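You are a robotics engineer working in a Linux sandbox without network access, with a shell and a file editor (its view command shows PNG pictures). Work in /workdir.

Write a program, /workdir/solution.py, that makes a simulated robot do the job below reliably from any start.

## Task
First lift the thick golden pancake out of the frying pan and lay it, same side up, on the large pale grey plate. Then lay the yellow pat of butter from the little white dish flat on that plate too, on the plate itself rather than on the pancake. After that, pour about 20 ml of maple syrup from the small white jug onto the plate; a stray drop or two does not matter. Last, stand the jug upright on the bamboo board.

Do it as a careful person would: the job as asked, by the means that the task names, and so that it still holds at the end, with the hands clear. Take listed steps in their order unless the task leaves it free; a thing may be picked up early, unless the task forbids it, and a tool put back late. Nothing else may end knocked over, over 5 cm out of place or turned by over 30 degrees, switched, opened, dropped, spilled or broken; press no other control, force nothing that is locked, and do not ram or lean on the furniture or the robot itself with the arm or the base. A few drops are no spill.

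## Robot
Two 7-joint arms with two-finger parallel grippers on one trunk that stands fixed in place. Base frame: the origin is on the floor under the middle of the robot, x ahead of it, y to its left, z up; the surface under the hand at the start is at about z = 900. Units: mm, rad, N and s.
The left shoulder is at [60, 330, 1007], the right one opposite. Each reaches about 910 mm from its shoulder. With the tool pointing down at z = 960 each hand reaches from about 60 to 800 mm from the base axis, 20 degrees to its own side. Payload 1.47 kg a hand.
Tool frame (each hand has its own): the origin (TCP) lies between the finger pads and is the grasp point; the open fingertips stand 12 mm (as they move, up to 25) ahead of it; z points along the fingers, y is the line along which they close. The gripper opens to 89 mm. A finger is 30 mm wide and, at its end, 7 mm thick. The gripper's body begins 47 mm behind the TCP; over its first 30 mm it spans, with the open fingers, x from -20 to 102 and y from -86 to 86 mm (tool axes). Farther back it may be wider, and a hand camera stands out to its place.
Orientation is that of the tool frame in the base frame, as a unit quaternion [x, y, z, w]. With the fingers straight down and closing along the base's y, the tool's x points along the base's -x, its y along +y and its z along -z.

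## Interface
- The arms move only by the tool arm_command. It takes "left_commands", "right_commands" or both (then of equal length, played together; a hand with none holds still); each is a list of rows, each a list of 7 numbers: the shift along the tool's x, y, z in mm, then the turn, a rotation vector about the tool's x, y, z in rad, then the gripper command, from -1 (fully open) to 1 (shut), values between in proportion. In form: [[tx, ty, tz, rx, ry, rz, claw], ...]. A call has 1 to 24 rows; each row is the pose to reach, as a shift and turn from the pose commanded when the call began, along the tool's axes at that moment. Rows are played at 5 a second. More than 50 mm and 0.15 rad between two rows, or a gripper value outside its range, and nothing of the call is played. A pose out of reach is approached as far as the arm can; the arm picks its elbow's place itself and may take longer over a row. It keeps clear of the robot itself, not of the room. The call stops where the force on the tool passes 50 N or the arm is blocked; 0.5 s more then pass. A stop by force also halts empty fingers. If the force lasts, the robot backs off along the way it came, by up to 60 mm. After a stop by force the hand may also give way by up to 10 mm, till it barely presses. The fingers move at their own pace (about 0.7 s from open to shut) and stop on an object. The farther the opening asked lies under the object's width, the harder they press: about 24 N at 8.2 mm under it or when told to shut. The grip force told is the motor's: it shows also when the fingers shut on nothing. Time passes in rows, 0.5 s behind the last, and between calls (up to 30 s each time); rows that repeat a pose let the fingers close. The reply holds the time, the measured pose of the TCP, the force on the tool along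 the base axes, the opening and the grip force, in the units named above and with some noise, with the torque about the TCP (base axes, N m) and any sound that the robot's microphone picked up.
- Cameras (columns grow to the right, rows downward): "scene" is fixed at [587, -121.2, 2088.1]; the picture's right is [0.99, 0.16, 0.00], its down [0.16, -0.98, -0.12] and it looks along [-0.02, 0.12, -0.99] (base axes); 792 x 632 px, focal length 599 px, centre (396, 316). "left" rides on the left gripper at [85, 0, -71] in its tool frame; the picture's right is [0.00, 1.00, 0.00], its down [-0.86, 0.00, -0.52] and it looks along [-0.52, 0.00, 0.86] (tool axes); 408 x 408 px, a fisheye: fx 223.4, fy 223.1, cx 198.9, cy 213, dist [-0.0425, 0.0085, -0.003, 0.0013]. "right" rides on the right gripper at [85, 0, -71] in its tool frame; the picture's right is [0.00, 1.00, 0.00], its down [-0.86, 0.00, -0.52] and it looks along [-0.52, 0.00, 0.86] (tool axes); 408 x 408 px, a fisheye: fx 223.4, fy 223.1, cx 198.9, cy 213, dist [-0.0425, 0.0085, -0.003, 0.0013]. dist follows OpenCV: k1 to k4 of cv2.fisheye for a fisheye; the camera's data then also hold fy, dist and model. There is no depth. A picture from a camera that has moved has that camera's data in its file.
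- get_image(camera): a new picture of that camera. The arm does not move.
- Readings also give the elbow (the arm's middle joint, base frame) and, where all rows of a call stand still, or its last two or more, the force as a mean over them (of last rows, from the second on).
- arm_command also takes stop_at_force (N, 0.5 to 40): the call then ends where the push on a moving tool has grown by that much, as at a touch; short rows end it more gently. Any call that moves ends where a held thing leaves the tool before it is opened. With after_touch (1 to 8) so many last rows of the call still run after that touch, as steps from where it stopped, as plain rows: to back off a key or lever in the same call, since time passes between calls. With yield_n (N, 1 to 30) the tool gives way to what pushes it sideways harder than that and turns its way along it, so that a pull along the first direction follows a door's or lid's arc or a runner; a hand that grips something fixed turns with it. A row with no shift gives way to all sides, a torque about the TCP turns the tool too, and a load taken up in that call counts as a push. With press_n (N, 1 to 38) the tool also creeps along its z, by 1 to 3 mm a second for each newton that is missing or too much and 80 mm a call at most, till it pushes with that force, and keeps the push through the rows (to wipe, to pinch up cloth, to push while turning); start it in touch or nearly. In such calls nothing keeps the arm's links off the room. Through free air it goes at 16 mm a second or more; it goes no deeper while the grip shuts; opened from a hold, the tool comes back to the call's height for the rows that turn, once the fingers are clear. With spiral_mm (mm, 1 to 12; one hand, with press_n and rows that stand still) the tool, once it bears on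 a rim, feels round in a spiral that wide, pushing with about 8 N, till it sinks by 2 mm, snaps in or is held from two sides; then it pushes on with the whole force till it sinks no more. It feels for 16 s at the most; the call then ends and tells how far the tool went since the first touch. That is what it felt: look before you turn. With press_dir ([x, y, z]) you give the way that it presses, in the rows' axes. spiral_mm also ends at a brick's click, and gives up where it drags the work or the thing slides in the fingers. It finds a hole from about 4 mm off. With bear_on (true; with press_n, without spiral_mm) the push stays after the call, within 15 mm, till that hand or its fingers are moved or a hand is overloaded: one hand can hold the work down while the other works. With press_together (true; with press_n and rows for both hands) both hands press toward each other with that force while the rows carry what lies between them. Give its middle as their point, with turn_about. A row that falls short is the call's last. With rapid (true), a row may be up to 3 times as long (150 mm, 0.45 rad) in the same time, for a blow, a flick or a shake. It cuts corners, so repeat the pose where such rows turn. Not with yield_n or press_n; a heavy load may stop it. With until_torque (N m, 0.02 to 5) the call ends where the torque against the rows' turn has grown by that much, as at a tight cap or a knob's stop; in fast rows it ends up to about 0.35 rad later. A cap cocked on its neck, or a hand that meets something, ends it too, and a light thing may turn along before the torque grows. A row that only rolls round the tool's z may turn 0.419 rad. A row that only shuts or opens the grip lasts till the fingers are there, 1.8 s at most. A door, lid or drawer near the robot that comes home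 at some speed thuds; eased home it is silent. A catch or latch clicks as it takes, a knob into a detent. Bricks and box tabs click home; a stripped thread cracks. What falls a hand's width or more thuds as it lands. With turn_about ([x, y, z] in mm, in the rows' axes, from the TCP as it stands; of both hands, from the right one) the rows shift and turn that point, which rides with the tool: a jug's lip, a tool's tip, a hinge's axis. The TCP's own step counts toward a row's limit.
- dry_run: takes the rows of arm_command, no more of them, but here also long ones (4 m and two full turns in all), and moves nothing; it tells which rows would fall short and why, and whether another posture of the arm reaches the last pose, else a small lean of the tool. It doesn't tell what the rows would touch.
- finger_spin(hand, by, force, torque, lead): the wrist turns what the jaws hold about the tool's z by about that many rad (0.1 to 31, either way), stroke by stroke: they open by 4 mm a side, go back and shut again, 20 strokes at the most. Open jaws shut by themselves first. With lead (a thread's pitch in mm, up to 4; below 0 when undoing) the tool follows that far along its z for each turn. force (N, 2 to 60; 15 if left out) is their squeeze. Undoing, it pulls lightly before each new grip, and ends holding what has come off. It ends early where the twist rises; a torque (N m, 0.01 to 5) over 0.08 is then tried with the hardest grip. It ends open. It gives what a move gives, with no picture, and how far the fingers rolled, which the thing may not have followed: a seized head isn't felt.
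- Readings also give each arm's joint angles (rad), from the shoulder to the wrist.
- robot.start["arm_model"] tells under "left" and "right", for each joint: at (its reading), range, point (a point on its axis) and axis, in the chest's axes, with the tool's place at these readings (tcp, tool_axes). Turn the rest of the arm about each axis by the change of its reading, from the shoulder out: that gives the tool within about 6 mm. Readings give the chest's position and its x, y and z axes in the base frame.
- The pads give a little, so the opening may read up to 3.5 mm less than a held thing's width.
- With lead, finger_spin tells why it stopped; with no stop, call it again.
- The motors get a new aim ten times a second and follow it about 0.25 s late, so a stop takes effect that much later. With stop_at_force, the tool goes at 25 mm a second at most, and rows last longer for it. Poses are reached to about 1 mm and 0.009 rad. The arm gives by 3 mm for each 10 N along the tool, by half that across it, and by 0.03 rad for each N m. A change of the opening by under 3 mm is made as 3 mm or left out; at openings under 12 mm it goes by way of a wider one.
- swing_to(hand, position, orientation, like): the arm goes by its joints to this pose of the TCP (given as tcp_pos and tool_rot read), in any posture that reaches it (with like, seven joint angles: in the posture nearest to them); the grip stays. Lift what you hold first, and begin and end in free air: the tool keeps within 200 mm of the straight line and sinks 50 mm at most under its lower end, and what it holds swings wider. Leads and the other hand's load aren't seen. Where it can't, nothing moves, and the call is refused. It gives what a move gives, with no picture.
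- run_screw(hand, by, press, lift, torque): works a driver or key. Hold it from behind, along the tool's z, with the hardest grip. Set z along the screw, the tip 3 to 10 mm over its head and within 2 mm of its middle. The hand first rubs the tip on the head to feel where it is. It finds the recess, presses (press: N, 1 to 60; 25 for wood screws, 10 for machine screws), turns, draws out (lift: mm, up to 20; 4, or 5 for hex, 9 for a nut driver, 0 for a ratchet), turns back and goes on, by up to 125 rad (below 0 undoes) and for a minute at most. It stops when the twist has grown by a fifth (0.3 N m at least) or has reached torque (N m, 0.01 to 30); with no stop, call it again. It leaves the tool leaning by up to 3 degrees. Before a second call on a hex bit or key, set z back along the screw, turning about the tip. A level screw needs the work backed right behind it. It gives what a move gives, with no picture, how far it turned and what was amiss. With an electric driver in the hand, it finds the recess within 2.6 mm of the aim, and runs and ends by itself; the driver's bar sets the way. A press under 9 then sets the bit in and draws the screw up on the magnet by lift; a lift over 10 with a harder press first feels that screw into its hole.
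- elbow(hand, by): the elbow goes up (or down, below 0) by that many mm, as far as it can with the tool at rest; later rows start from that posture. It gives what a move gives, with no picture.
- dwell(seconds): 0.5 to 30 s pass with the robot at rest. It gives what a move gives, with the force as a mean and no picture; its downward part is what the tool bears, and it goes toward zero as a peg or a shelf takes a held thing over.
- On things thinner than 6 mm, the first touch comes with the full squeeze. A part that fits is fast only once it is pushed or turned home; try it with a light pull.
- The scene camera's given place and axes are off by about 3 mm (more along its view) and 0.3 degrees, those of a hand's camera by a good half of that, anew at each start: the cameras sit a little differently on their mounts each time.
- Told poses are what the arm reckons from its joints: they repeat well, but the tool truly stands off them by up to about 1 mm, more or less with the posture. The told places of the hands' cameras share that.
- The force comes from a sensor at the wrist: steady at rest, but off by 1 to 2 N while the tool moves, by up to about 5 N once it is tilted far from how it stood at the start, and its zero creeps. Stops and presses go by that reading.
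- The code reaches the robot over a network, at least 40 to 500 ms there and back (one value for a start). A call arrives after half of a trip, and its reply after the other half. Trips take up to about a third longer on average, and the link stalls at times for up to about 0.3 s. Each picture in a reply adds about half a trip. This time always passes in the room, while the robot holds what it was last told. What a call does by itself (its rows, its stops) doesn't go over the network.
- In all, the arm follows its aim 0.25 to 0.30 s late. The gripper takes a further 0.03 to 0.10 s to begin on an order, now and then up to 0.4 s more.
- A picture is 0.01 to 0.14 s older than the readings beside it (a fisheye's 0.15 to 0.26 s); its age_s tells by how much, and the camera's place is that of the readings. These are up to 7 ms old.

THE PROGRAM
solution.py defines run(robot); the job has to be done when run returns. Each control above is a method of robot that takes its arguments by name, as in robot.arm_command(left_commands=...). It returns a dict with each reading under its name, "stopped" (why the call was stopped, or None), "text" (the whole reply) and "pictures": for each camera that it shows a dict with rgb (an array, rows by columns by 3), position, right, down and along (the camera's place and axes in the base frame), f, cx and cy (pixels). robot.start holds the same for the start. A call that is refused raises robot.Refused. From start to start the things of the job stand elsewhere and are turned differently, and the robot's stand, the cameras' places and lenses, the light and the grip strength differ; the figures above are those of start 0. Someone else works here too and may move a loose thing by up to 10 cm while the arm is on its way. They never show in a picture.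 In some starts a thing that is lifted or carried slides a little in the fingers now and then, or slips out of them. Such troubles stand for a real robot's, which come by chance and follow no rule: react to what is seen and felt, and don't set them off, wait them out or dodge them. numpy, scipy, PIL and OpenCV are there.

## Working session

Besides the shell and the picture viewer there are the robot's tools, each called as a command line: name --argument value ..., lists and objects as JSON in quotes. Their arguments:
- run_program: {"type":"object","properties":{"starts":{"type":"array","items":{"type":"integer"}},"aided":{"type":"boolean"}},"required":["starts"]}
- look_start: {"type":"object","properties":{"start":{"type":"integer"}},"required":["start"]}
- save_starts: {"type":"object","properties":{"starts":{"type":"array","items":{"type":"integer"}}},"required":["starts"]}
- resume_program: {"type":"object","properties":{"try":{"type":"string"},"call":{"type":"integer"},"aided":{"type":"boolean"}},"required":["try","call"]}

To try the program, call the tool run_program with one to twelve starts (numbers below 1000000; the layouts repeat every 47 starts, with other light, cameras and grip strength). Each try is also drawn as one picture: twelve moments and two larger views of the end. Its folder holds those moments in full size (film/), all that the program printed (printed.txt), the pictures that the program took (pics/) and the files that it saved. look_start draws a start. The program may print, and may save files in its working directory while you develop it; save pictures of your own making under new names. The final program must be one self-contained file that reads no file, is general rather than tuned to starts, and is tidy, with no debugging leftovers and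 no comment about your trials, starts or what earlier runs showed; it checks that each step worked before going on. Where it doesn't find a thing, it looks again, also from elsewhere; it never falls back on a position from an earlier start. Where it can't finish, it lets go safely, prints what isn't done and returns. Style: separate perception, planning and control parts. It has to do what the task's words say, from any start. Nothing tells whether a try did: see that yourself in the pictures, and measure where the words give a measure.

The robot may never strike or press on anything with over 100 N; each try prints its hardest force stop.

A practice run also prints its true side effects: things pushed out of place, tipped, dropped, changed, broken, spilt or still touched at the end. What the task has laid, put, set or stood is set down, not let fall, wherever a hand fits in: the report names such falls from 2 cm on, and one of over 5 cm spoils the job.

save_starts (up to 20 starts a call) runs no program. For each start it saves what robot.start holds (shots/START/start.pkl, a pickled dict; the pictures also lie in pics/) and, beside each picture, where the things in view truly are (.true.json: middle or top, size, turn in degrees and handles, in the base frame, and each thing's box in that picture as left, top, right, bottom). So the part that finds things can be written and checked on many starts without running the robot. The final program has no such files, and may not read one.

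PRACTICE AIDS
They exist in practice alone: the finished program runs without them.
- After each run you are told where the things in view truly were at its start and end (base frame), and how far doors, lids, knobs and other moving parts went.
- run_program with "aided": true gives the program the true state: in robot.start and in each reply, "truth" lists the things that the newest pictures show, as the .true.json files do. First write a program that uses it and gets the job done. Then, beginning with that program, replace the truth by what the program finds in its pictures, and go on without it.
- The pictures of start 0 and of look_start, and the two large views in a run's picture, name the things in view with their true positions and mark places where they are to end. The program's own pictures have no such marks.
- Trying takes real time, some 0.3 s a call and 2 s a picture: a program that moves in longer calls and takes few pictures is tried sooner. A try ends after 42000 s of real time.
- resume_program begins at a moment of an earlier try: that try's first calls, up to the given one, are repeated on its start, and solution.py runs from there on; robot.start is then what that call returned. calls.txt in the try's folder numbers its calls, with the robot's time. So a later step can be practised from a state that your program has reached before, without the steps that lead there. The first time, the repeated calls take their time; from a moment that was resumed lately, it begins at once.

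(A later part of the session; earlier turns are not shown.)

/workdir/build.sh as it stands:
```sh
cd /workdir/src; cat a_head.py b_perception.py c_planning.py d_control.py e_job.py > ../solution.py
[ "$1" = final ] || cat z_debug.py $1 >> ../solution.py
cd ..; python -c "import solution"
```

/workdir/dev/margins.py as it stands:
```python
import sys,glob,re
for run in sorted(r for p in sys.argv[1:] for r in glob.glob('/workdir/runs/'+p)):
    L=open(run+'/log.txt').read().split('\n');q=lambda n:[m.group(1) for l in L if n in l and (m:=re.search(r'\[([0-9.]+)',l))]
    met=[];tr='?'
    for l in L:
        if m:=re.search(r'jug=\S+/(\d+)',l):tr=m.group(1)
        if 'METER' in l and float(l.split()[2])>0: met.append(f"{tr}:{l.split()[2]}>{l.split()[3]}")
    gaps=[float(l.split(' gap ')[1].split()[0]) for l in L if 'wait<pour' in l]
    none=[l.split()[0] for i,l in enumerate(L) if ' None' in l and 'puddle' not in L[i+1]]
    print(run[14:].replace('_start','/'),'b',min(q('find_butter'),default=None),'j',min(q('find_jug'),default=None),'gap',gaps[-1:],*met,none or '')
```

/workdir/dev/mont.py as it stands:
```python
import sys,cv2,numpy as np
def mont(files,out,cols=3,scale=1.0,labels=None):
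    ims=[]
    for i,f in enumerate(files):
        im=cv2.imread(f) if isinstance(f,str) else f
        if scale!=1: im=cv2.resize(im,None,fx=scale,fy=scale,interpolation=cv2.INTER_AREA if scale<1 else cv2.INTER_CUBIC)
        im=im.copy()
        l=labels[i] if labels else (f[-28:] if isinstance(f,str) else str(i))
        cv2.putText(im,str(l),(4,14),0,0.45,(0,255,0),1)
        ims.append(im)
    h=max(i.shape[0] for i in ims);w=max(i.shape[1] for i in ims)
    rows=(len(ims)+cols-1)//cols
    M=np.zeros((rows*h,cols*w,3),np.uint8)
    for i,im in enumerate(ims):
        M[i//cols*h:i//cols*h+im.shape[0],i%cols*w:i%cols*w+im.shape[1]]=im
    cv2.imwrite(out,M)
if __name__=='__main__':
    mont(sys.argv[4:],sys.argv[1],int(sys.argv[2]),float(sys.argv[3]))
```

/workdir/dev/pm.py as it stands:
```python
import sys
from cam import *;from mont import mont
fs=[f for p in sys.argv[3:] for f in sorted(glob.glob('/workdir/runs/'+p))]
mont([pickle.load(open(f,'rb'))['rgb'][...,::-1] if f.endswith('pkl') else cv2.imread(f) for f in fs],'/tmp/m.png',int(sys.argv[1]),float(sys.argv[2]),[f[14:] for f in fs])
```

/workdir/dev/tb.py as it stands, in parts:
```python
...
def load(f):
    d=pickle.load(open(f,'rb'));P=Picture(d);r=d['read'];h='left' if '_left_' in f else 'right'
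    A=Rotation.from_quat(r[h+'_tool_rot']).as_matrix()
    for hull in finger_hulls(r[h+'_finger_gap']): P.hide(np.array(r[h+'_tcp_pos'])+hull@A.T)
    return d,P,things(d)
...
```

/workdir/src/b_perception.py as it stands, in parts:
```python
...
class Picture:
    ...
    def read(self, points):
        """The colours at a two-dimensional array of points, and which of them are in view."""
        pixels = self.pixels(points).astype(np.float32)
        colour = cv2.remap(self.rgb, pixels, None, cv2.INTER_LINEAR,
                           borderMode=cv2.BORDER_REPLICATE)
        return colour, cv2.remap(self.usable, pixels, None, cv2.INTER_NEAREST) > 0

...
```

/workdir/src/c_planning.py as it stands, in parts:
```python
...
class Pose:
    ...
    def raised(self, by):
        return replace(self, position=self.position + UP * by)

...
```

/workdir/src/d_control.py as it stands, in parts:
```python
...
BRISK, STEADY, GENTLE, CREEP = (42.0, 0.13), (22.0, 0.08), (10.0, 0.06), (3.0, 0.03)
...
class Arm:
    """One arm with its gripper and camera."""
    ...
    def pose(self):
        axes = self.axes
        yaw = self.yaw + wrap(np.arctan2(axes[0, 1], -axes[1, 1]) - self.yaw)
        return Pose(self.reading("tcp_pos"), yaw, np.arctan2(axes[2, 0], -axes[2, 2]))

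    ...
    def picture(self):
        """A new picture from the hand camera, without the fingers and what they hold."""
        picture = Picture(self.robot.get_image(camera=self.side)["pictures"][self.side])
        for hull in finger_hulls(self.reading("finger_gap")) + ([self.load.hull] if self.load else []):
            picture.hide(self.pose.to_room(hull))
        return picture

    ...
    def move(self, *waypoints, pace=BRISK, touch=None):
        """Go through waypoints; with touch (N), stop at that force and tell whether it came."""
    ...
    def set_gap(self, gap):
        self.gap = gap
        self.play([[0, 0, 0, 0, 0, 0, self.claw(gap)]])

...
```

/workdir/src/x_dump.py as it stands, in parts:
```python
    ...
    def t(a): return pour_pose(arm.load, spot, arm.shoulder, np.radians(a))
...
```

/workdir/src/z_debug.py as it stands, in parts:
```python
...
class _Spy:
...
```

run_program --starts '[2,3,4,5,7,8,9]' --aided true

```text
start 2: the program ran to its end; ended at 223 s after 104 calls; force stops 0; side effects: spilled 59 ml or g; syrup jug is still touched; something was spilt; picture: runs/022_start2/film.png
truly, at the start (base frame, mm): golden pancake middle [749.0, 359.0, 960.0]; serving plate middle [350.0, 107.0, 912.0], turned 177.0 degrees; butter pat middle [370.0, 350.0, 914.0]; syrup jug middle [318.0, -138.0, 940.0], turned 47.0 degrees; bamboo board top [662.0, -160.0, 918.0], turned -90.0 degrees; butter dish middle [370.0, 350.0, 910.0], turned -90.0 degrees; bamboo board middle [662.0, -160.0, 909.0], turned -90.0 degrees; fork middle [650.0, -202.0, 929.0], turned -2.0 degrees; spoon middle [650.0, -245.0, 927.0], turned 1.0 degrees; top kitchen unit drawer middle [497.0, -92.0, 778.0], slid to 0.0 (shut 0.0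, open 475.0); front right knob middle [577.0, 365.0, 916.0], turned to 0.0 degrees (shut 0.0, open 160.0)
truly, at the end (base frame, mm): golden pancake middle [393.0, 125.0, 922.0]; serving plate middle [350.0, 107.0, 912.0], turned 177.0 degrees; butter pat middle [309.0, 146.0, 912.0]; syrup jug middle [442.0, -179.0, 988.0], turned 77.0 degrees; bamboo board top [662.0, -160.0, 918.0], turned -90.0 degrees; bamboo board middle [662.0, -160.0, 909.0], turned -90.0 degrees; top kitchen unit drawer middle [497.0, -92.0, 778.0], slid to 0.0 (shut 0.0, open 475.0); fork middle [650.0, -202.0, 929.0], turned -2.0 degrees; spoon middle [650.0, -245.0, 927.0], turned 1.0 degrees; butter dish middle [370.0, 350.0, 910.0], turned -90.0 degrees; small dark pancake middle [592.0, -528.0, 929.0]; back left knob middle [577.0, 525.0, 916.0], turned to 0.0 degrees (shut 0.0, open 160.0); back right knob middle [577.0, 445.0, 916.0], turned to 0.0 degrees (shut 0.0, open 160.0); cooling rack middle [650.0, -525.0, 908.0], turned -88.0 degrees; front left knob middle [577.0, 605.0, 916.0], turned to 0.0 degrees (shut 0.0, open 160.0); front right knob middle [577.0, 365.0, 916.0], turned to 0.0 degrees (shut 0.0, open 160.0)
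truly, parts that move: top kitchen unit drawer slides from 0 (shut) to 475 (open) mm: 0 at the start, 0 to 0 on the way, 0 at the end; front right knob turns from 0 (shut) to 160 (open) degrees: 0 at the start, 0 to 0 on the way, 0 at the end; back left knob turns from 0 (shut) to 160 (open) degrees: 0 at the start, 0 to 0 on the way, 0 at the end; back right knob turns from 0 (shut) to 160 (open) degrees: 0 at the start, 0 to 0 on the way, 0 at the end; front left knob turns from 0 (shut) to 160 (open) degrees: 0 at the start, 0 to 0 on the way, 0 at the end; oven mode dial turns from 0 (shut) to 270 (open) degrees: 0 at the start, 0 to 0 on the way, 0 at the end; oven temperature dial turns from 0 (shut) to 260 (open) degrees: 0 at the start, 0 to 0 on the way, 0 at the end
Poured about 20 ml of syrup.

start 3: the program ran to its end; ended at 210 s after 109 calls; force stops 0; side effects: spilled 49 ml or g; syrup jug is still touched; something was spilt; picture: runs/022_start3/film.png
truly, at the start (base frame, mm): golden pancake middle [749.0, 359.0, 960.0]; serving plate middle [390.0, 150.0, 912.0], turned -90.0 degrees; butter pat middle [370.0, 350.0, 914.0]; syrup jug middle [356.0, -111.0, 940.0], turned -16.0 degrees; bamboo board top [662.0, -160.0, 918.0], turned -90.0 degrees; butter dish middle [370.0, 350.0, 910.0], turned -90.0 degrees; oven temperature dial middle [237.0, 315.0, 806.0], turned to 0.0 degrees (shut 0.0, open 260.0); front right knob middle [577.0, 365.0, 916.0], turned to 0.0 degrees (shut 0.0, open 160.0); back right knob middle [577.0, 445.0, 916.0], turned to 0.0 degrees (shut 0.0, open 160.0)
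truly, at the end (base frame, mm): golden pancake middle [433.0, 166.0, 922.0]; serving plate middle [390.0, 150.0, 912.0], turned -90.0 degrees; butter pat middle [373.0, 181.0, 912.0]; syrup jug middle [438.0, -181.0, 988.0], turned 82.0 degrees; bamboo board top [662.0, -160.0, 918.0], turned -90.0 degrees; bamboo board middle [662.0, -160.0, 909.0], turned -90.0 degrees; fork middle [650.0, -202.0, 929.0], turned -2.0 degrees; spoon middle [650.0, -245.0, 927.0], turned 1.0 degrees; butter dish middle [370.0, 350.0, 910.0], turned -90.0 degrees; small dark pancake middle [592.0, -528.0, 929.0]; back left knob middle [577.0, 525.0, 916.0], turned to 0.0 degrees (shut 0.0, open 160.0); back right knob middle [577.0, 445.0, 916.0], turned to 0.0 degrees (shut 0.0, open 160.0); cooling rack middle [650.0, -525.0, 908.0], turned -88.0 degrees; front left knob middle [577.0, 605.0, 916.0], turned to 0.0 degrees (shut 0.0, open 160.0); front right knob middle [577.0, 365.0, 916.0], turned to 0.0 degrees (shut 0.0, open 160.0); large dark pancake middle [706.0, -522.0, 931.0]
truly, parts that move: oven temperature dial turns from 0 (shut) to 260 (open) degrees: 0 at the start, 0 to 0 on the way, 0 at the end; front right knob turns from 0 (shut) to 160 (open) degrees: 0 at the start, 0 to 0 on the way, 0 at the end; back right knob turns from 0 (shut) to 160 (open) degrees: 0 at the start, 0 to 0 on the way, 0 at the end; back left knob turns from 0 (shut) to 160 (open) degrees: 0 at the start, 0 to 0 on the way, 0 at the end; front left knob turns from 0 (shut) to 160 (open) degrees: 0 at the start, 0 to 0 on the way, 0 at the end; oven mode dial turns from 0 (shut) to 270 (open) degrees: 0 at the start, 0 to 0 on the way, 0 at the end; top kitchen unit drawer slides from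 0 (shut) to 475 (open) mm: 0 at the start, 0 to 0 on the way, 0 at the end; second kitchen unit drawer slides from 0 (shut) to 475 (open) mm: 0 at the start, 0 to 0 on the way, 0 at the end
Poured about 20 ml of syrup.

start 4: the program ran to its end; ended at 210 s after 113 calls; force stops 0; side effects: spilled 41 ml or g; syrup jug is still touched; something was spilt; picture: runs/022_start4/film.png
truly, at the start (base frame, mm): golden pancake middle [799.0, 359.0, 960.0]; serving plate middle [440.0, 150.0, 912.0], turned -90.0 degrees; butter pat middle [420.0, 350.0, 914.0]; syrup jug middle [391.0, -166.0, 940.0], turned 63.0 degrees; bamboo board top [712.0, -160.0, 918.0], turned -90.0 degrees; butter dish middle [420.0, 350.0, 910.0], turned -90.0 degrees
truly, at the end (base frame, mm): golden pancake middle [484.0, 167.0, 922.0]; serving plate middle [440.0, 150.0, 912.0], turned -90.0 degrees; butter pat middle [397.0, 190.0, 912.0]; syrup jug middle [439.0, -176.0, 988.0], turned 81.0 degrees; bamboo board top [712.0, -160.0, 918.0], turned -90.0 degrees; bamboo board middle [712.0, -160.0, 909.0], turned -90.0 degrees; fork middle [700.0, -202.0, 929.0], turned -2.0 degrees; spoon middle [700.0, -245.0, 927.0], turned 1.0 degrees; butter dish middle [420.0, 350.0, 910.0], turned -90.0 degrees; small dark pancake middle [642.0, -528.0, 929.0]; back left knob middle [627.0, 525.0, 916.0], turned to 0.0 degrees (shut 0.0, open 160.0); back right knob middle [627.0, 445.0, 916.0], turned to 0.0 degrees (shut 0.0, open 160.0); cooling rack middle [700.0, -525.0, 908.0], turned -88.0 degrees; front left knob middle [627.0, 605.0, 916.0], turned to 0.0 degrees (shut 0.0, open 160.0)
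truly, parts that move: oven mode dial turns from 0 (shut) to 270 (open) degrees: 0 at the start, 0 to 0 on the way, 0 at the end; back left knob turns from 0 (shut) to 160 (open) degrees: 0 at the start, 0 to 0 on the way, 0 at the end; oven temperature dial turns from 0 (shut) to 260 (open) degrees: 0 at the start, 0 to 0 on the way, 0 at the end; back right knob turns from 0 (shut) to 160 (open) degrees: 0 at the start, 0 to 0 on the way, 0 at the end; front left knob turns from 0 (shut) to 160 (open) degrees: 0 at the start, 0 to 0 on the way, 0 at the end; front right knob turns from 0 (shut) to 160 (open) degrees: 0 at the start, 0 to 0 on the way, 0 at the end; top kitchen unit drawer slides from 0 (shut) to 475 (open) mm: 0 at the start, 0 to 0 on the way, 0 at the end; second kitchen unit drawer slides from 0 (shut) to 475 (open) mm: 0 at the start, 0 to 0 on the way, 0 at the end
Poured about 19 ml of syrup.

start 5: the program ran to its end; ended at 186 s after 109 calls; force stops 0; side effects: spilled 46 ml or g; syrup jug is still touched; something was spilt; picture: runs/022_start5/film.png
truly, at the start (base frame, mm): golden pancake middle [749.0, 409.0, 960.0]; serving plate middle [374.0, 106.0, 912.0], turned 0.0 degrees; butter pat middle [370.0, 400.0, 914.0]; syrup jug middle [338.0, -198.0, 940.0], turned -108.0 degrees; bamboo board top [662.0, -110.0, 918.0], turned -90.0 degrees; butter dish middle [370.0, 400.0, 910.0], turned -90.0 degrees
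truly, at the end (base frame, mm): golden pancake middle [417.0, 122.0, 922.0]; serving plate middle [374.0, 106.0, 912.0], turned 0.0 degrees; butter pat middle [329.0, 149.0, 912.0]; syrup jug middle [440.0, -185.0, 987.0], turned 72.0 degrees; bamboo board top [662.0, -110.0, 918.0], turned -90.0 degrees; fork middle [650.0, -152.0, 929.0], turned -2.0 degrees; bamboo board middle [662.0, -110.0, 909.0], turned -90.0 degrees; spoon middle [650.0, -195.0, 927.0], turned 1.0 degrees; butter dish middle [370.0, 400.0, 910.0], turned -90.0 degrees; small dark pancake middle [592.0, -478.0, 929.0]; cooling rack middle [650.0, -475.0, 908.0], turned -88.0 degrees; back right knob middle [577.0, 495.0, 916.0], turned to 0.0 degrees (shut 0.0, open 160.0); large dark pancake middle [706.0, -472.0, 931.0]; back left knob middle [577.0, 575.0, 916.0], turned to 0.0 degrees (shut 0.0, open 160.0); front right knob middle [577.0, 415.0, 916.0], turned to 0.0 degrees (shut 0.0, open 160.0); front left knob middle [577.0, 655.0, 916.0], turned to 0.0 degrees (shut 0.0, open 160.0)
truly, parts that move: back right knob turns from 0 (shut) to 160 (open) degrees: 0 at the start, 0 to 0 on the way, 0 at the end; back left knob turns from 0 (shut) to 160 (open) degrees: 0 at the start, 0 to 0 on the way, 0 at the end; front right knob turns from 0 (shut) to 160 (open) degrees: 0 at the start, 0 to 0 on the way, 0 at the end; oven temperature dial turns from 0 (shut) to 260 (open) degrees: 0 at the start, 0 to 0 on the way, 0 at the end; front left knob turns from 0 (shut) to 160 (open) degrees: 0 at the start, 0 to 0 on the way, 0 at the end; oven mode dial turns from 0 (shut) to 270 (open) degrees: 0 at the start, 0 to 0 on the way, 0 at the end; top kitchen unit drawer slides from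 0 (shut) to 475 (open) mm: 0 at the start, 0 to 0 on the way, 0 at the end; second kitchen unit drawer slides from 0 (shut) to 475 (open) mm: 0 at the start, 0 to 0 on the way, 0 at the end
Poured about 19 ml of syrup.

start 7: the program ran to its end; ended at 226 s after 112 calls; force stops 0; side effects: spilled 43 ml or g; syrup jug is still touched; something was spilt; picture: runs/022_start7/film.png
truly, at the start (base frame, mm): golden pancake middle [799.0, 309.0, 960.0]; serving plate middle [402.0, 60.0, 912.0], turned -88.0 degrees; butter pat middle [420.0, 300.0, 914.0]; syrup jug middle [393.0, -293.0, 940.0], turned -151.0 degrees; bamboo board top [712.0, -210.0, 918.0], turned -90.0 degrees; butter dish middle [420.0, 300.0, 910.0], turned -90.0 degrees
truly, at the end (base frame, mm): golden pancake middle [445.0, 78.0, 922.0]; serving plate middle [402.0, 60.0, 912.0], turned -88.0 degrees; butter pat middle [357.0, 101.0, 912.0]; syrup jug middle [439.0, -182.0, 988.0], turned 78.0 degrees; bamboo board top [712.0, -210.0, 918.0], turned -90.0 degrees; bamboo board middle [712.0, -210.0, 909.0], turned -90.0 degrees; fork middle [700.0, -252.0, 929.0], turned -2.0 degrees; spoon middle [700.0, -295.0, 927.0], turned 1.0 degrees; butter dish middle [420.0, 300.0, 910.0], turned -90.0 degrees; back left knob middle [627.0, 475.0, 916.0], turned to 0.0 degrees (shut 0.0, open 160.0); front left knob middle [627.0, 555.0, 916.0], turned to 0.0 degrees (shut 0.0, open 160.0); small dark pancake middle [642.0, -578.0, 929.0]; back right knob middle [627.0, 395.0, 916.0], turned to 0.0 degrees (shut 0.0, open 160.0)
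truly, parts that move: oven mode dial turns from 0 (shut) to 270 (open) degrees: 0 at the start, 0 to 0 on the way, 0 at the end; back left knob turns from 0 (shut) to 160 (open) degrees: 0 at the start, 0 to 0 on the way, 0 at the end; front left knob turns from 0 (shut) to 160 (open) degrees: 0 at the start, 0 to 0 on the way, 0 at the end; back right knob turns from 0 (shut) to 160 (open) degrees: 0 at the start, 0 to 0 on the way, 0 at the end; oven temperature dial turns from 0 (shut) to 260 (open) degrees: 0 at the start, 0 to 0 on the way, 0 at the end; front right knob turns from 0 (shut) to 160 (open) degrees: 0 at the start, 0 to 0 on the way, 0 at the end; top kitchen unit drawer slides from 0 (shut) to 475 (open) mm: 0 at the start, 0 to 0 on the way, 0 at the end; second kitchen unit drawer slides from 0 (shut) to 475 (open) mm: 0 at the start, 0 to 0 on the way, 0 at the end
Poured about 20 ml of syrup.

start 8: the program ran to its end; ended at 205 s after 112 calls; force stops 0; side effects: spilled 42 ml or g; syrup jug is still touched; something was spilt; picture: runs/022_start8/film.png
truly, at the start (base frame, mm): golden pancake middle [749.0, 359.0, 960.0]; serving plate middle [390.0, 150.0, 912.0], turned -90.0 degrees; butter pat middle [370.0, 350.0, 914.0]; syrup jug middle [360.0, -273.0, 940.0], turned -62.0 degrees; bamboo board top [662.0, -160.0, 918.0], turned -90.0 degrees; butter dish middle [370.0, 350.0, 910.0], turned -90.0 degrees; oven temperature dial middle [237.0, 315.0, 806.0], turned to 0.0 degrees (shut 0.0, open 260.0)
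truly, at the end (base frame, mm): golden pancake middle [434.0, 166.0, 922.0]; serving plate middle [390.0, 150.0, 912.0], turned -90.0 degrees; butter pat middle [349.0, 190.0, 912.0]; syrup jug middle [440.0, -179.0, 988.0], turned 79.0 degrees; bamboo board top [662.0, -160.0, 918.0], turned -90.0 degrees; bamboo board middle [662.0, -160.0, 909.0], turned -90.0 degrees; fork middle [650.0, -202.0, 929.0], turned -2.0 degrees; spoon middle [650.0, -245.0, 927.0], turned 1.0 degrees; butter dish middle [370.0, 350.0, 910.0], turned -90.0 degrees; small dark pancake middle [592.0, -528.0, 929.0]; back left knob middle [577.0, 525.0, 916.0], turned to 0.0 degrees (shut 0.0, open 160.0); back right knob middle [577.0, 445.0, 916.0], turned to 0.0 degrees (shut 0.0, open 160.0); cooling rack middle [650.0, -525.0, 908.0], turned -88.0 degrees; front left knob middle [577.0, 605.0, 916.0], turned to 0.0 degrees (shut 0.0, open 160.0); front right knob middle [577.0, 365.0, 916.0], turned to 0.0 degrees (shut 0.0, open 160.0); large dark pancake middle [706.0, -522.0, 931.0]
truly, parts that move: oven temperature dial turns from 0 (shut) to 260 (open) degrees: 0 at the start, 0 to 0 on the way, 0 at the end; back left knob turns from 0 (shut) to 160 (open) degrees: 0 at the start, 0 to 0 on the way, 0 at the end; back right knob turns from 0 (shut) to 160 (open) degrees: 0 at the start, 0 to 0 on the way, 0 at the end; front left knob turns from 0 (shut) to 160 (open) degrees: 0 at the start, 0 to 0 on the way, 0 at the end; front right knob turns from 0 (shut) to 160 (open) degrees: 0 at the start, 0 to 0 on the way, 0 at the end; oven mode dial turns from 0 (shut) to 270 (open) degrees: 0 at the start, 0 to 0 on the way, 0 at the end; top kitchen unit drawer slides from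 0 (shut) to 475 (open) mm: 0 at the start, 0 to 0 on the way, 0 at the end; second kitchen unit drawer slides from 0 (shut) to 475 (open) mm: 0 at the start, 0 to 0 on the way, 0 at the end
Poured about 20 ml of syrup.

start 9: the program ran to its end; ended at 191 s after 103 calls; force stops 0; side effects: spilled 60 ml or g; syrup jug is still touched; something was spilt; picture: runs/022_start9/film.png
truly, at the start (base frame, mm): golden pancake middle [749.0, 359.0, 960.0]; serving plate middle [355.0, 84.0, 912.0], turned 89.0 degrees; butter pat middle [370.0, 350.0, 914.0]; syrup jug middle [384.0, -164.0, 940.0], turned 52.0 degrees; bamboo board top [662.0, -160.0, 918.0], turned -90.0 degrees; butter dish middle [370.0, 350.0, 910.0], turned -90.0 degrees
truly, at the end (base frame, mm): golden pancake middle [398.0, 103.0, 922.0]; serving plate middle [355.0, 84.0, 912.0], turned 89.0 degrees; butter pat middle [316.0, 120.0, 912.0]; syrup jug middle [436.0, -180.0, 986.0], turned 82.0 degrees; bamboo board top [662.0, -160.0, 918.0], turned -90.0 degrees; bamboo board middle [662.0, -160.0, 909.0], turned -90.0 degrees; fork middle [650.0, -202.0, 929.0], turned -2.0 degrees; spoon middle [650.0, -245.0, 927.0], turned 1.0 degrees; butter dish middle [370.0, 350.0, 910.0], turned -90.0 degrees; small dark pancake middle [592.0, -528.0, 929.0]; back left knob middle [577.0, 525.0, 916.0], turned to 0.0 degrees (shut 0.0, open 160.0); back right knob middle [577.0, 445.0, 916.0], turned to 0.0 degrees (shut 0.0, open 160.0); cooling rack middle [650.0, -525.0, 908.0], turned -88.0 degrees; front left knob middle [577.0, 605.0, 916.0], turned to 0.0 degrees (shut 0.0, open 160.0); front right knob middle [577.0, 365.0, 916.0], turned to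 0.0 degrees (shut 0.0, open 160.0); large dark pancake middle [706.0, -522.0, 931.0]
truly, parts that move: back left knob turns from 0 (shut) to 160 (open) degrees: 0 at the start, 0 to 0 on the way, 0 at the end; back right knob turns from 0 (shut) to 160 (open) degrees: 0 at the start, 0 to 0 on the way, 0 at the end; front left knob turns from 0 (shut) to 160 (open) degrees: 0 at the start, 0 to 0 on the way, 0 at the end; front right knob turns from 0 (shut) to 160 (open) degrees: 0 at the start, 0 to 0 on the way, 0 at the end; oven mode dial turns from 0 (shut) to 270 (open) degrees: 0 at the start, 0 to 0 on the way, 0 at the end; oven temperature dial turns from 0 (shut) to 260 (open) degrees: 0 at the start, 0 to 0 on the way, 0 at the end; top kitchen unit drawer slides from 0 (shut) to 475 (open) mm: 0 at the start, 0 to 0 on the way, 0 at the end; second kitchen unit drawer slides from 0 (shut) to 475 (open) mm: 0 at the start, 0 to 0 on the way, 0 at the end
Poured about 23 ml of syrup.
```

```bash
cd /workdir && python dev/margins.py '022*'; grep -n "butter" runs/022_start3/log.txt | cut -c1-170; grep "PIC" runs/022_start3/log.txt | cut -c1-150 | sed -n '10,40p'
```

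```text
022/2 b 0.81 j 0.72 gap [59.3] 55:4.1>6.5 57:8.4>12.3 61:18.2>19.7 
022/3 b 0.88 j 0.48 gap [59.6] 58:0.7>3.1 61:9.9>10.9 64:17.7>18.6 65:18.4>20.3 
022/4 b 0.86 j 0.68 gap [59.5] 61:0.5>2.9 64:6.6>9.4 67:13.6>16.1 69:15.5>18.9 
022/5 b 0.89 j 0.64 gap [59.2] 60:3.2>5.6 63:9.7>12.3 66:17.7>19.5 
022/7 b 0.69 j 0.64 gap [59.2] 61:0.4>2.8 63:7.9>9.9 67:16.4>17.5 68:17.9>20.1 
022/8 b 0.56 j 0.54 gap [59.6] 61:2.7>5.1 64:10.9>12.5 67:15.7>18.8 68:16.8>20.0 
022/9 b 0.79 j 0.69 gap [59.2] 54:4.0>6.4 58:13.5>14.3 60:24.0>22.6 
42:30 48.5 travel<serve_butter l 362 358 995 Fz 0.4 gap 88.8 0.0 
45:    find_butter 370.0 350.9 908 yaw 4 [0.9, 0.08, 0.09] 0.02s
46:32 50.0 travel<serve_butter l 370 355 994 Fz -0.3 gap 88.8 0.0 
49:    find_butter 370.0 350.8 908 yaw 6 [0.9, 0.12, 0.11] 0.02s
50:34 51.8 set_gap<pick_butter l 370 355 994 Fz -0.1 gap 41.6 0.1 
51:35 53.4 pick_butter<serve_butter l 370 355 959 Fz 0.0 gap 41.6 0.0 
52:36 55.6 pick_butter<serve_butter l 369 355 939 Fz 0.1 gap 41.6 0.0 
53:37 56.9 set_gap<pick_butter l 369 355 939 Fz 0.4 gap 25.2 1.8 
57:41 62.6 pick_butter<serve_butter l 369 355 981 Fz -0.1 gap 25.2 0.7 
64:46 69.4 set_down<lay_butter l 349 195 938 Fz 0.5 gap 25.2 1.4 
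66:48 72.2 set_down<lay_butter l 348 195 969 Fz -0.1 gap 42.0 0.1 
67:49 73.8 set_gap<lay_butter l 348 195 968 Fz -0.2 gap 88.8 0.1 
75:    find_butter 371.9 180.6 906 yaw -44 [0.88, 0.19, 0.15, 0.15, 0.14, 0.14] 0.05s
29 PIC 9 left pancake=433,166,922 plate=390,150,912 pat=370,350,914 jug=356,-111,940/0
31 PIC 10 left pancake=433,166,922 plate=390,150,912 pat=370,350,914 jug=356,-111,940/0
33 PIC 11 left pancake=433,166,922 plate=390,150,912 pat=370,350,914 jug=356,-111,940/0
43 PIC 12 left pancake=433,166,922 plate=390,150,912 pat=347,188,953 jug=356,-111,940/0
45 PIC 13 left pancake=433,166,922 plate=390,150,912 pat=348,190,954 jug=356,-111,940/0
51 PIC 14 left pancake=433,166,922 plate=390,150,912 pat=373,181,912 jug=356,-111,940/0
53 PIC 15 left pancake=433,166,922 plate=390,150,912 pat=373,181,912 jug=356,-111,940/0
54 PIC 16 left pancake=433,166,922 plate=390,150,912 pat=373,181,912 jug=356,-111,940/0
58 PIC 17 right pancake=433,166,922 plate=390,150,912 pat=373,181,912 jug=356,-111,940/0
60 PIC 18 right pancake=433,166,922 plate=390,150,912 pat=373,181,912 jug=356,-111,940/0
67 PIC 19 right pancake=433,166,922 plate=390,150,912 pat=373,181,912 jug=305,27,1025/0
69 PIC 20 right pancake=433,166,922 plate=390,150,912 pat=373,181,912 jug=305,27,1025/0
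74 PIC 21 right pancake=433,166,922 plate=390,150,912 pat=373,181,912 jug=347,162,1003/43
77 PIC 22 right pancake=433,166,922 plate=390,150,912 pat=373,181,912 jug=346,161,1003/46
80 PIC 23 right pancake=433,166,922 plate=390,150,912 pat=373,181,912 jug=346,161,1004/49
83 PIC 24 right pancake=433,166,922 plate=390,150,912 pat=373,181,912 jug=347,161,1004/52
86 PIC 25 right pancake=433,166,922 plate=390,150,912 pat=373,181,912 jug=347,160,1003/55
89 PIC 26 right pancake=433,166,922 plate=390,150,912 pat=373,181,912 jug=347,159,1002/58
92 PIC 27 right pancake=433,166,922 plate=390,150,912 pat=373,181,912 jug=348,158,1002/61
95 PIC 28 right pancake=433,166,922 plate=390,150,912 pat=373,181,912 jug=349,157,1001/64
98 PIC 29 right pancake=433,166,922 plate=390,150,912 pat=373,181,912 jug=348,157,1001/65
107 PIC 30 right pancake=433,166,922 plate=390,150,912 pat=373,181,912 jug=430,-231,1063/132
```

```bash
cd /workdir && sed -n 44,52p runs/022_start3/calls.txt | cut -c1-200; cat > src/x_rel.py <<'E'
def run(robot):
    spy = _Spy(robot)
    arm = Arm.__new__(Arm); arm.robot = spy; arm.side = 'left'; arm.reply = robot.start; arm.gap = 25.; arm.yaw = -1.7; arm.load = None
    arm.picture()
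    arm.set_gap(42); arm.picture()
    arm.move(arm.pose.raised(31), pace=GENTLE); arm.picture()
    arm.set_gap(89); arm.picture()
    arm.move(arm.pose.raised(60), pace=GENTLE); arm.picture()
E
bash build.sh x_rel.py
```

```text
44 66.5 s arm_command
45 66.8 s get_image
46 69.4 s arm_command
47 70.7 s arm_command
48 72.2 s arm_command
49 73.8 s arm_command
50 77.2 s arm_command
51 77.5 s get_image
52 78.6 s arm_command
```

resume_program --try "022_start3" --call 46 --aided true

```text
start 3: the program crashed; ended at 70 s after 1 calls; force stops 0; side effects: butter is still touched; picture: runs/023_start3/film.png
truly, at the start (base frame, mm): golden pancake middle [749.0, 359.0, 960.0]; serving plate middle [390.0, 150.0, 912.0], turned -90.0 degrees; butter pat middle [370.0, 350.0, 914.0]; syrup jug middle [356.0, -111.0, 940.0], turned -16.0 degrees; bamboo board top [662.0, -160.0, 918.0], turned -90.0 degrees; butter dish middle [370.0, 350.0, 910.0], turned -90.0 degrees; oven temperature dial middle [237.0, 315.0, 806.0], turned to 0.0 degrees (shut 0.0, open 260.0); front right knob middle [577.0, 365.0, 916.0], turned to 0.0 degrees (shut 0.0, open 160.0); back right knob middle [577.0, 445.0, 916.0], turned to 0.0 degrees (shut 0.0, open 160.0)
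truly, at the end (base frame, mm): golden pancake middle [433.0, 166.0, 922.0]; serving plate middle [390.0, 150.0, 912.0], turned -90.0 degrees; butter pat middle [347.0, 190.0, 912.0]; syrup jug middle [356.0, -111.0, 940.0], turned -16.0 degrees; bamboo board top [662.0, -160.0, 918.0], turned -90.0 degrees; butter dish middle [370.0, 350.0, 910.0], turned -90.0 degrees; front right knob middle [577.0, 365.0, 916.0], turned to 0.0 degrees (shut 0.0, open 160.0); back right knob middle [577.0, 445.0, 916.0], turned to 0.0 degrees (shut 0.0, open 160.0); small dark pancake middle [592.0, -528.0, 929.0]; back left knob middle [577.0, 525.0, 916.0], turned to 0.0 degrees (shut 0.0, open 160.0)
truly, parts that move: oven temperature dial turns from 0 (shut) to 260 (open) degrees: 0 at the start, 0 to 0 on the way, 0 at the end; front right knob turns from 0 (shut) to 160 (open) degrees: 0 at the start, 0 to 0 on the way, 0 at the end; back right knob turns from 0 (shut) to 160 (open) degrees: 0 at the start, 0 to 0 on the way, 0 at the end; back left knob turns from 0 (shut) to 160 (open) degrees: 0 at the start, 0 to 0 on the way, 0 at the end; front left knob turns from 0 (shut) to 160 (open) degrees: 0 at the start, 0 to 0 on the way, 0 at the end; oven mode dial turns from 0 (shut) to 270 (open) degrees: 0 at the start, 0 to 0 on the way, 0 at the end; top kitchen unit drawer slides from 0 (shut) to 475 (open) mm: 0 at the start, 0 to 0 on the way, 0 at the end; second kitchen unit drawer slides from 0 (shut) to 475 (open) mm: 0 at the start, 0 to 0 on the way, 0 at the end
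Traceback (most recent call last):
  File "solution.py", line 1222, in run
    arm.picture()
    ~~~~~~~~~~~^^
  File "solution.py", line 747, in picture
    picture = Picture(self.robot.get_image(camera=self.side)["pictures"][self.side])
                      ~~~~~~~~~~~~~~~~~~~~^^^^^^^^^^^^^^^^^^
  File "solution.py", line 1191, in call
    _pickle.dump(p, open(f'p{s.n:03d}_{c}_{st[0]}.pkl', 'wb'))
                                           ~~^^^
IndexError: list index out of range
```

```bash
cd /workdir && cat > src/x_rel.py <<'E'
def rel(robot):
    spy = _Spy(robot)
    arm = Arm.__new__(Arm); arm.robot = spy; arm.side = 'left'; arm.reply = robot.start; arm.gap = 25.; arm.yaw = -1.7; arm.load = None
    arm.picture()
    arm.set_gap(42); arm.picture()
    arm.move(arm.pose.raised(31), pace=GENTLE); arm.picture()
    arm.set_gap(89); arm.picture()
    arm.move(arm.pose.raised(60), pace=GENTLE); arm.picture()
def run(robot): rel(robot)
E
bash build.sh x_rel.py
```

```text
(no output)
```

resume_program --try "022_start3" --call 46 --aided true

```text
start 3: the program ran to its end; ended at 78 s after 9 calls; force stops 0; side effects: none; picture: runs/024_start3/film.png
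truly, at the start (base frame, mm): golden pancake middle [749.0, 359.0, 960.0]; serving plate middle [390.0, 150.0, 912.0], turned -90.0 degrees; butter pat middle [370.0, 350.0, 914.0]; syrup jug middle [356.0, -111.0, 940.0], turned -16.0 degrees; bamboo board top [662.0, -160.0, 918.0], turned -90.0 degrees; butter dish middle [370.0, 350.0, 910.0], turned -90.0 degrees; oven temperature dial middle [237.0, 315.0, 806.0], turned to 0.0 degrees (shut 0.0, open 260.0); front right knob middle [577.0, 365.0, 916.0], turned to 0.0 degrees (shut 0.0, open 160.0); back right knob middle [577.0, 445.0, 916.0], turned to 0.0 degrees (shut 0.0, open 160.0)
truly, at the end (base frame, mm): golden pancake middle [433.0, 166.0, 922.0]; serving plate middle [390.0, 150.0, 912.0], turned -90.0 degrees; butter pat middle [340.0, 200.0, 912.0]; syrup jug middle [356.0, -111.0, 940.0], turned -16.0 degrees; bamboo board top [662.0, -160.0, 918.0], turned -90.0 degrees; butter dish middle [370.0, 350.0, 910.0], turned -90.0 degrees; front right knob middle [577.0, 365.0, 916.0], turned to 0.0 degrees (shut 0.0, open 160.0); back right knob middle [577.0, 445.0, 916.0], turned to 0.0 degrees (shut 0.0, open 160.0); small dark pancake middle [592.0, -528.0, 929.0]; back left knob middle [577.0, 525.0, 916.0], turned to 0.0 degrees (shut 0.0, open 160.0)
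truly, parts that move: oven temperature dial turns from 0 (shut) to 260 (open) degrees: 0 at the start, 0 to 0 on the way, 0 at the end; front right knob turns from 0 (shut) to 160 (open) degrees: 0 at the start, 0 to 0 on the way, 0 at the end; back right knob turns from 0 (shut) to 160 (open) degrees: 0 at the start, 0 to 0 on the way, 0 at the end; back left knob turns from 0 (shut) to 160 (open) degrees: 0 at the start, 0 to 0 on the way, 0 at the end
```

```bash
cd /workdir && cat runs/024_start3/log.txt | cut -c1-150; python dev/pm.py 5 0.8 'runs/024_start3/p*.pkl'
```

```text
1 PIC 0 left pancake=433,166,922 plate=390,150,912 pat=348,190,912 jug=356,-111,940/0
2 71.1 set_gap<rel l 348 195 938 Fz 0.0 gap 42.0 0.0 
3 PIC 1 left pancake=433,166,922 plate=390,150,912 pat=355,189,912 jug=356,-111,940/0
4 73.2 rel l 348 195 969 Fz -0.2 gap 42.0 0.1 
5 PIC 2 left pancake=433,166,922 plate=390,150,912 pat=340,200,912 jug=356,-111,940/0
6 75.1 set_gap<rel l 348 195 969 Fz 0.1 gap 88.8 0.2 
7 PIC 3 left pancake=433,166,922 plate=390,150,912 pat=340,200,912 jug=356,-111,940/0
8 77.5 rel l 348 196 1029 Fz 0.0 gap 88.8 0.1 
9 PIC 4 left pancake=433,166,922 plate=390,150,912 pat=340,200,912 jug=356,-111,940/0Traceback (most recent call last):
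  File "/workdir/dev/pm.py", line 4, in <module>
    mont([pickle.load(open(f,'rb'))['rgb'][...,::-1] if f.endswith('pkl') else cv2.imread(f) for f in fs],'/tmp/m.png',int(sys.argv[1]),float(sys.argv[2]),[f[14:] for f in fs])
    ~~~~^^^^^^^^^^^^^^^^^^^^^^^^^^^^^^^^^^^^^^^^^^^^^^^^^^^^^^^^^^^^^^^^^^^^^^^^^^^^^^^^^^^^^^^^^^^^^^^^^^^^^^^^^^^^^^^^^^^^^^^^^^^^^^^^^^^^^^^^^^^^^^^^^^^^^^^^^^^^^^^^^^^^^^^^
  File "/workdir/dev/mont.py", line 11, in mont
    h=max(i.shape[0] for i in ims);w=max(i.shape[1] for i in ims)
ValueError: max() iterable argument is empty
```

View /tmp/m.png

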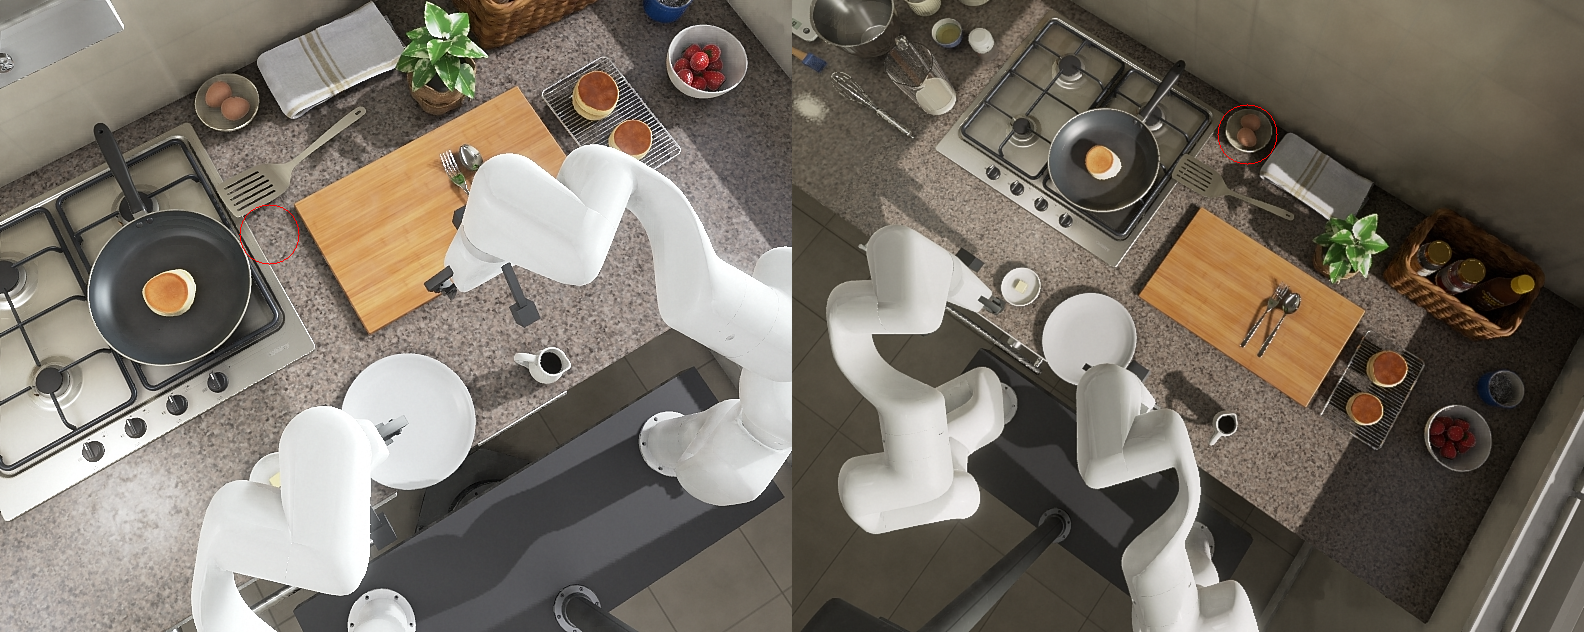

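```bash
cd /workdir/dev && python - <<'E'
import pickle,glob,numpy as np,cv2
from mont import mont
fs=sorted(glob.glob('/workdir/runs/024_start3/p*.pkl'))
mont([np.ascontiguousarray(pickle.load(open(f,'rb'))['rgb'][190:350,120:280,::-1]) for f in fs],'/tmp/m.png',5,2.0,[f[25:29] for f in fs])
E
cd ..; for r in runs/01[6-9]* runs/02[0-2]*; do python - $r <<'E'
import sys,re,os,numpy as np
f=sys.argv[1]+'/log.txt'
if os.path.exists(f):
  L=open(f).read().split('\n')
  I=[i for i,l in enumerate(L) if 'set_down<lay_butter' in l]
  if I:
    i=I[0];P=lambda r:next(np.array(m.group(1).split(','),int) for l in r if (m:=re.search(r'pat=(\S+)',l)))
    a,b=P(L[i::-1]),P(L[i:]);g=[l.split(' gap ')[1] for l in L[:i+1] if 'feels_something' in l][:3]
    print(f[5:-8],b[:2]-a[:2],'z',a[2],L[i].split(' l ')[1],g,[l.split()[-0+5] for l in L[:i] if 'find_butter' in l and 'None' not in l][-1])
E
done
```

```text
016_start0 [0 0] z 954 332 210 938 Fz 0.3 gap 25.5 0.5  [] 5
016_start11 [0 1] z 954 439 142 938 Fz -0.4 gap 25.1 1.6  [] 6
016_start13 [1 0] z 954 346 250 938 Fz 0.5 gap 25.6 1.0  [] 5
016_start25 [-1  1] z 954 393 203 939 Fz 1.2 gap 25.2 0.9  [] 6
017_start1 [ 3 -1] z 954 395 196 938 Fz 0.8 gap 25.2 0.7  [] 4
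017_start2 [-5 14] z 954 309 154 938 Fz 0.6 gap 25.5 1.3  [] 7
017_start3 [-6  8] z 955 349 199 938 Fz 0.6 gap 25.2 0.9  [] 7
017_start4 [-1  0] z 955 396 197 939 Fz 0.1 gap 23.5 2.0  [] 7
017_start5 [0 0] z 954 333 153 938 Fz 0.2 gap 25.6 1.3  [] 6
017_start7 [13 -9] z 954 360 103 938 Fz -0.1 gap 25.1 1.2  [] 7
017_start8 [ 3 -1] z 954 347 194 938 Fz 1.6 gap 25.6 1.0  [] 5
017_start9 [ 4 -3] z 955 312 126 938 Fz 0.1 gap 25.2 1.3  [] 7
020_start1 [-4  0] z 954 397 193 938 Fz 0.7 gap 25.5 0.8  ['88.7 0.1 ', '88.7 0.1 ', '88.7 0.0 '] 7
020_start10 [-8  2] z 955 347 198 938 Fz -0.2 gap 24.9 1.2  ['88.8 0.0 ', '88.8 0.1 ', '88.8 0.1 '] 7
020_start12 [-6  2] z 954 348 143 937 Fz 0.7 gap 25.2 1.3  ['88.8 0.0 ', '88.8 0.1 ', '88.8 0.1 '] 6
020_start13 [-8  8] z 954 347 244 938 Fz 0.6 gap 25.2 0.9  ['88.7 0.1 ', '88.7 0.0 ', '88.7 0.1 '] 5
020_start14 [-7  0] z 954 400 194 938 Fz 1.0 gap 25.5 0.8  ['88.7 0.1 ', '88.7 0.0 ', '88.7 0.1 '] 7
020_start21 [1 1] z 953 320 221 938 Fz 0.0 gap 25.2 1.4  ['88.9 0.0 ', '88.9 0.0 ', '88.9 0.1 '] 7
021_start15 [-5 -1] z 955 350 194 938 Fz -0.3 gap 25.5 1.2  ['88.7 0.0 ', '88.7 0.2 ', '88.7 0.1 '] 7
021_start16 [-8  1] z 954 402 197 940 Fz -0.4 gap 25.2 0.7  ['88.7 0.0 ', '88.7 0.1 ', '88.7 0.0 '] 6
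021_start17 [-2  3] z 954 318 188 938 Fz 1.2 gap 24.8 0.9  ['88.8 0.1 ', '88.8 0.0 ', '88.8 0.1 '] 7
021_start18 [-8  2] z 953 321 248 938 Fz -0.5 gap 25.7 0.9  ['88.8 0.0 ', '88.8 0.1 ', '88.8 0.1 '] 5
021_start19 [-8  2] z 955 350 144 938 Fz 2.0 gap 25.5 1.3  ['88.9 0.1 ', '88.9 0.1 ', '88.9 0.0 '] 5
021_start20 [ 5 -3] z 954 350 144 938 Fz 1.2 gap 25.2 1.4  ['88.7 0.0 ', '88.7 0.1 ', '88.7 0.2 '] 4
021_start22 [-2 -1] z 954 374 179 938 Fz 1.5 gap 23.1 1.0  ['88.8 0.0 ', '88.8 0.1 ', '88.8 0.1 '] 7
021_start23 [-1  1] z 954 310 150 939 Fz 0.4 gap 24.8 0.8  ['88.8 0.2 ', '88.8 0.1 ', '88.8 0.1 '] 7
021_start24 [-3  2] z 955 319 180 938 Fz 0.0 gap 25.2 1.0  ['88.8 0.0 ', '88.8 0.3 ', '88.8 0.1 '] 5
021_start6 [-3  2] z 955 321 198 938 Fz 1.7 gap 25.4 1.1  ['88.9 0.1 ', '88.9 0.1 ', '88.9 0.1 '] 7
022_start2 [0 0] z 954 311 152 937 Fz 1.0 gap 23.2 1.7  ['88.9 0.1 ', '88.9 0.1 ', '88.9 0.0 '] 7
022_start3 [25 -9] z 954 349 195 938 Fz 0.5 gap 25.2 1.4  ['88.8 0.1 ', '88.8 0.0 ', '88.8 0.0 '] 6
022_start4 [-2 -1] z 954 399 194 938 Fz -0.7 gap 25.5 0.8  ['88.7 0.2 ', '88.7 0.0 ', '88.7 0.1 '] 6
022_start5 [-4  1] z 954 334 150 938 Fz 0.4 gap 25.2 1.5  ['88.8 0.2 ', '88.8 0.0 ', '88.8 0.0 '] 7
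022_start7 [-5  2] z 954 363 101 938 Fz 0.3 gap 25.1 0.9  ['88.7 0.1 ', '88.7 0.0 ', '88.7 0.0 '] 8
022_start8 [ 0 -1] z 955 350 192 938 Fz 1.1 gap 23.2 1.3  ['88.8 0.0 ', '88.8 0.0 ', '88.8 0.1 '] 7
022_start9 [ 3 -3] z 954 314 123 938 Fz -0.3 gap 25.6 0.2  ['88.8 0.1 ', '88.8 0.0 ', '88.8 0.0 '] 7
```

View /tmp/m.png

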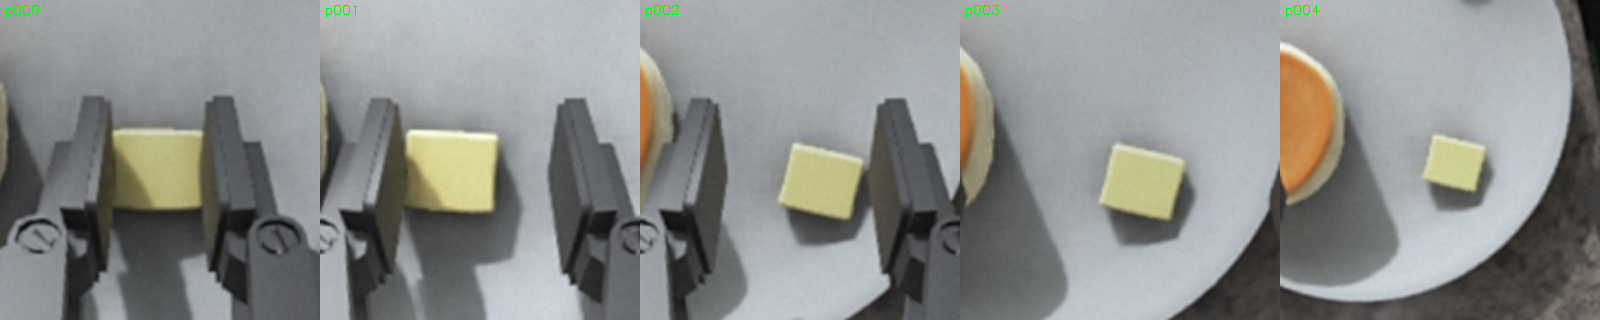

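```bash
cd /workdir && cat > src/x_rel.py <<'E'
def see(arm, tag):
    o = arm.robot.get_image(camera='left'); t = o.get('truth'); t = t.get('things', t) if isinstance(t, dict) else t
    b = [x for x in t if x['name'] == 'butter pat']
    print(tag, np.round(arm.pose.position), b and (b[0]['centre'], b[0].get('tilt'), b[0].get('yaw')))
def rel(robot):
    spy = _Spy(robot)
    arm = Arm.__new__(Arm); arm.robot = spy; arm.side = 'left'; arm.reply = robot.start; arm.gap = 25.; arm.yaw = -1.7; arm.load = None
    arm.set_gap(42); see(arm, 'open'); p = arm.pose
    for h in (2, 4, 6, 9, 12, 15, 19, 24, 30):
        arm.move(p.raised(h), pace=GENTLE); see(arm, h)
def run(robot): rel(robot)
E
bash build.sh x_rel.py; cat > dev/rl.py <<'E'
import pickle,glob,numpy as np,cv2,sys
from mont import mont
fs=sorted(glob.glob(sorted(glob.glob('/workdir/runs/0*'))[-1]+'/p*.pkl'))
mont([np.ascontiguousarray(pickle.load(open(f,'rb'))['rgb'][190:350,120:280,::-1]) for f in fs],'/tmp/m.png',5,1.6,[f.split('/')[-1][:4] for f in fs])
E
```

```text
(no output)
```

resume_program --try "022_start3" --call 46 --aided true

```text
start 3: the program ran to its end; ended at 84 s after 20 calls; force stops 0; side effects: none; picture: runs/025_start3/film.png
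truly, at the start (base frame, mm): golden pancake middle [749.0, 359.0, 960.0]; serving plate middle [390.0, 150.0, 912.0], turned -90.0 degrees; butter pat middle [370.0, 350.0, 914.0]; syrup jug middle [356.0, -111.0, 940.0], turned -16.0 degrees; bamboo board top [662.0, -160.0, 918.0], turned -90.0 degrees; butter dish middle [370.0, 350.0, 910.0], turned -90.0 degrees; oven temperature dial middle [237.0, 315.0, 806.0], turned to 0.0 degrees (shut 0.0, open 260.0); front right knob middle [577.0, 365.0, 916.0], turned to 0.0 degrees (shut 0.0, open 160.0); back right knob middle [577.0, 445.0, 916.0], turned to 0.0 degrees (shut 0.0, open 160.0)
truly, at the end (base frame, mm): golden pancake middle [433.0, 166.0, 922.0]; serving plate middle [390.0, 150.0, 912.0], turned -90.0 degrees; butter pat middle [366.0, 189.0, 920.0]; syrup jug middle [356.0, -111.0, 940.0], turned -16.0 degrees; bamboo board top [662.0, -160.0, 918.0], turned -90.0 degrees; butter dish middle [370.0, 350.0, 910.0], turned -90.0 degrees; front right knob middle [577.0, 365.0, 916.0], turned to 0.0 degrees (shut 0.0, open 160.0); back right knob middle [577.0, 445.0, 916.0], turned to 0.0 degrees (shut 0.0, open 160.0); small dark pancake middle [592.0, -528.0, 929.0]; back left knob middle [577.0, 525.0, 916.0], turned to 0.0 degrees (shut 0.0, open 160.0)
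truly, parts that move: oven temperature dial turns from 0 (shut) to 260 (open) degrees: 0 at the start, 0 to 0 on the way, 0 at the end; front right knob turns from 0 (shut) to 160 (open) degrees: 0 at the start, 0 to 0 on the way, 0 at the end; back right knob turns from 0 (shut) to 160 (open) degrees: 0 at the start, 0 to 0 on the way, 0 at the end; back left knob turns from 0 (shut) to 160 (open) degrees: 0 at the start, 0 to 0 on the way, 0 at the end
open [348. 195. 938.] ([355.0, 189.0, 912.0], None, None)
2 [349. 196. 940.] ([355.0, 189.0, 913.0], None, None)
4 [348. 195. 941.] ([356.0, 189.0, 913.0], None, None)
6 [348. 195. 944.] ([356.0, 189.0, 915.0], None, None)
9 [348. 195. 946.] ([356.0, 189.0, 916.0], None, None)
12 [348. 195. 950.] ([357.0, 190.0, 917.0], None, None)
15 [348. 195. 954.] ([359.0, 190.0, 919.0], None, None)
19 [348. 195. 956.] ([360.0, 190.0, 920.0], None, None)
24 [349. 195. 962.] ([366.0, 189.0, 920.0], None, None)
30 [348. 195. 968.] ([366.0, 189.0, 920.0], None, None)
```

```bash
cd /workdir/dev && python rl.py
```

```text
(no output)
```

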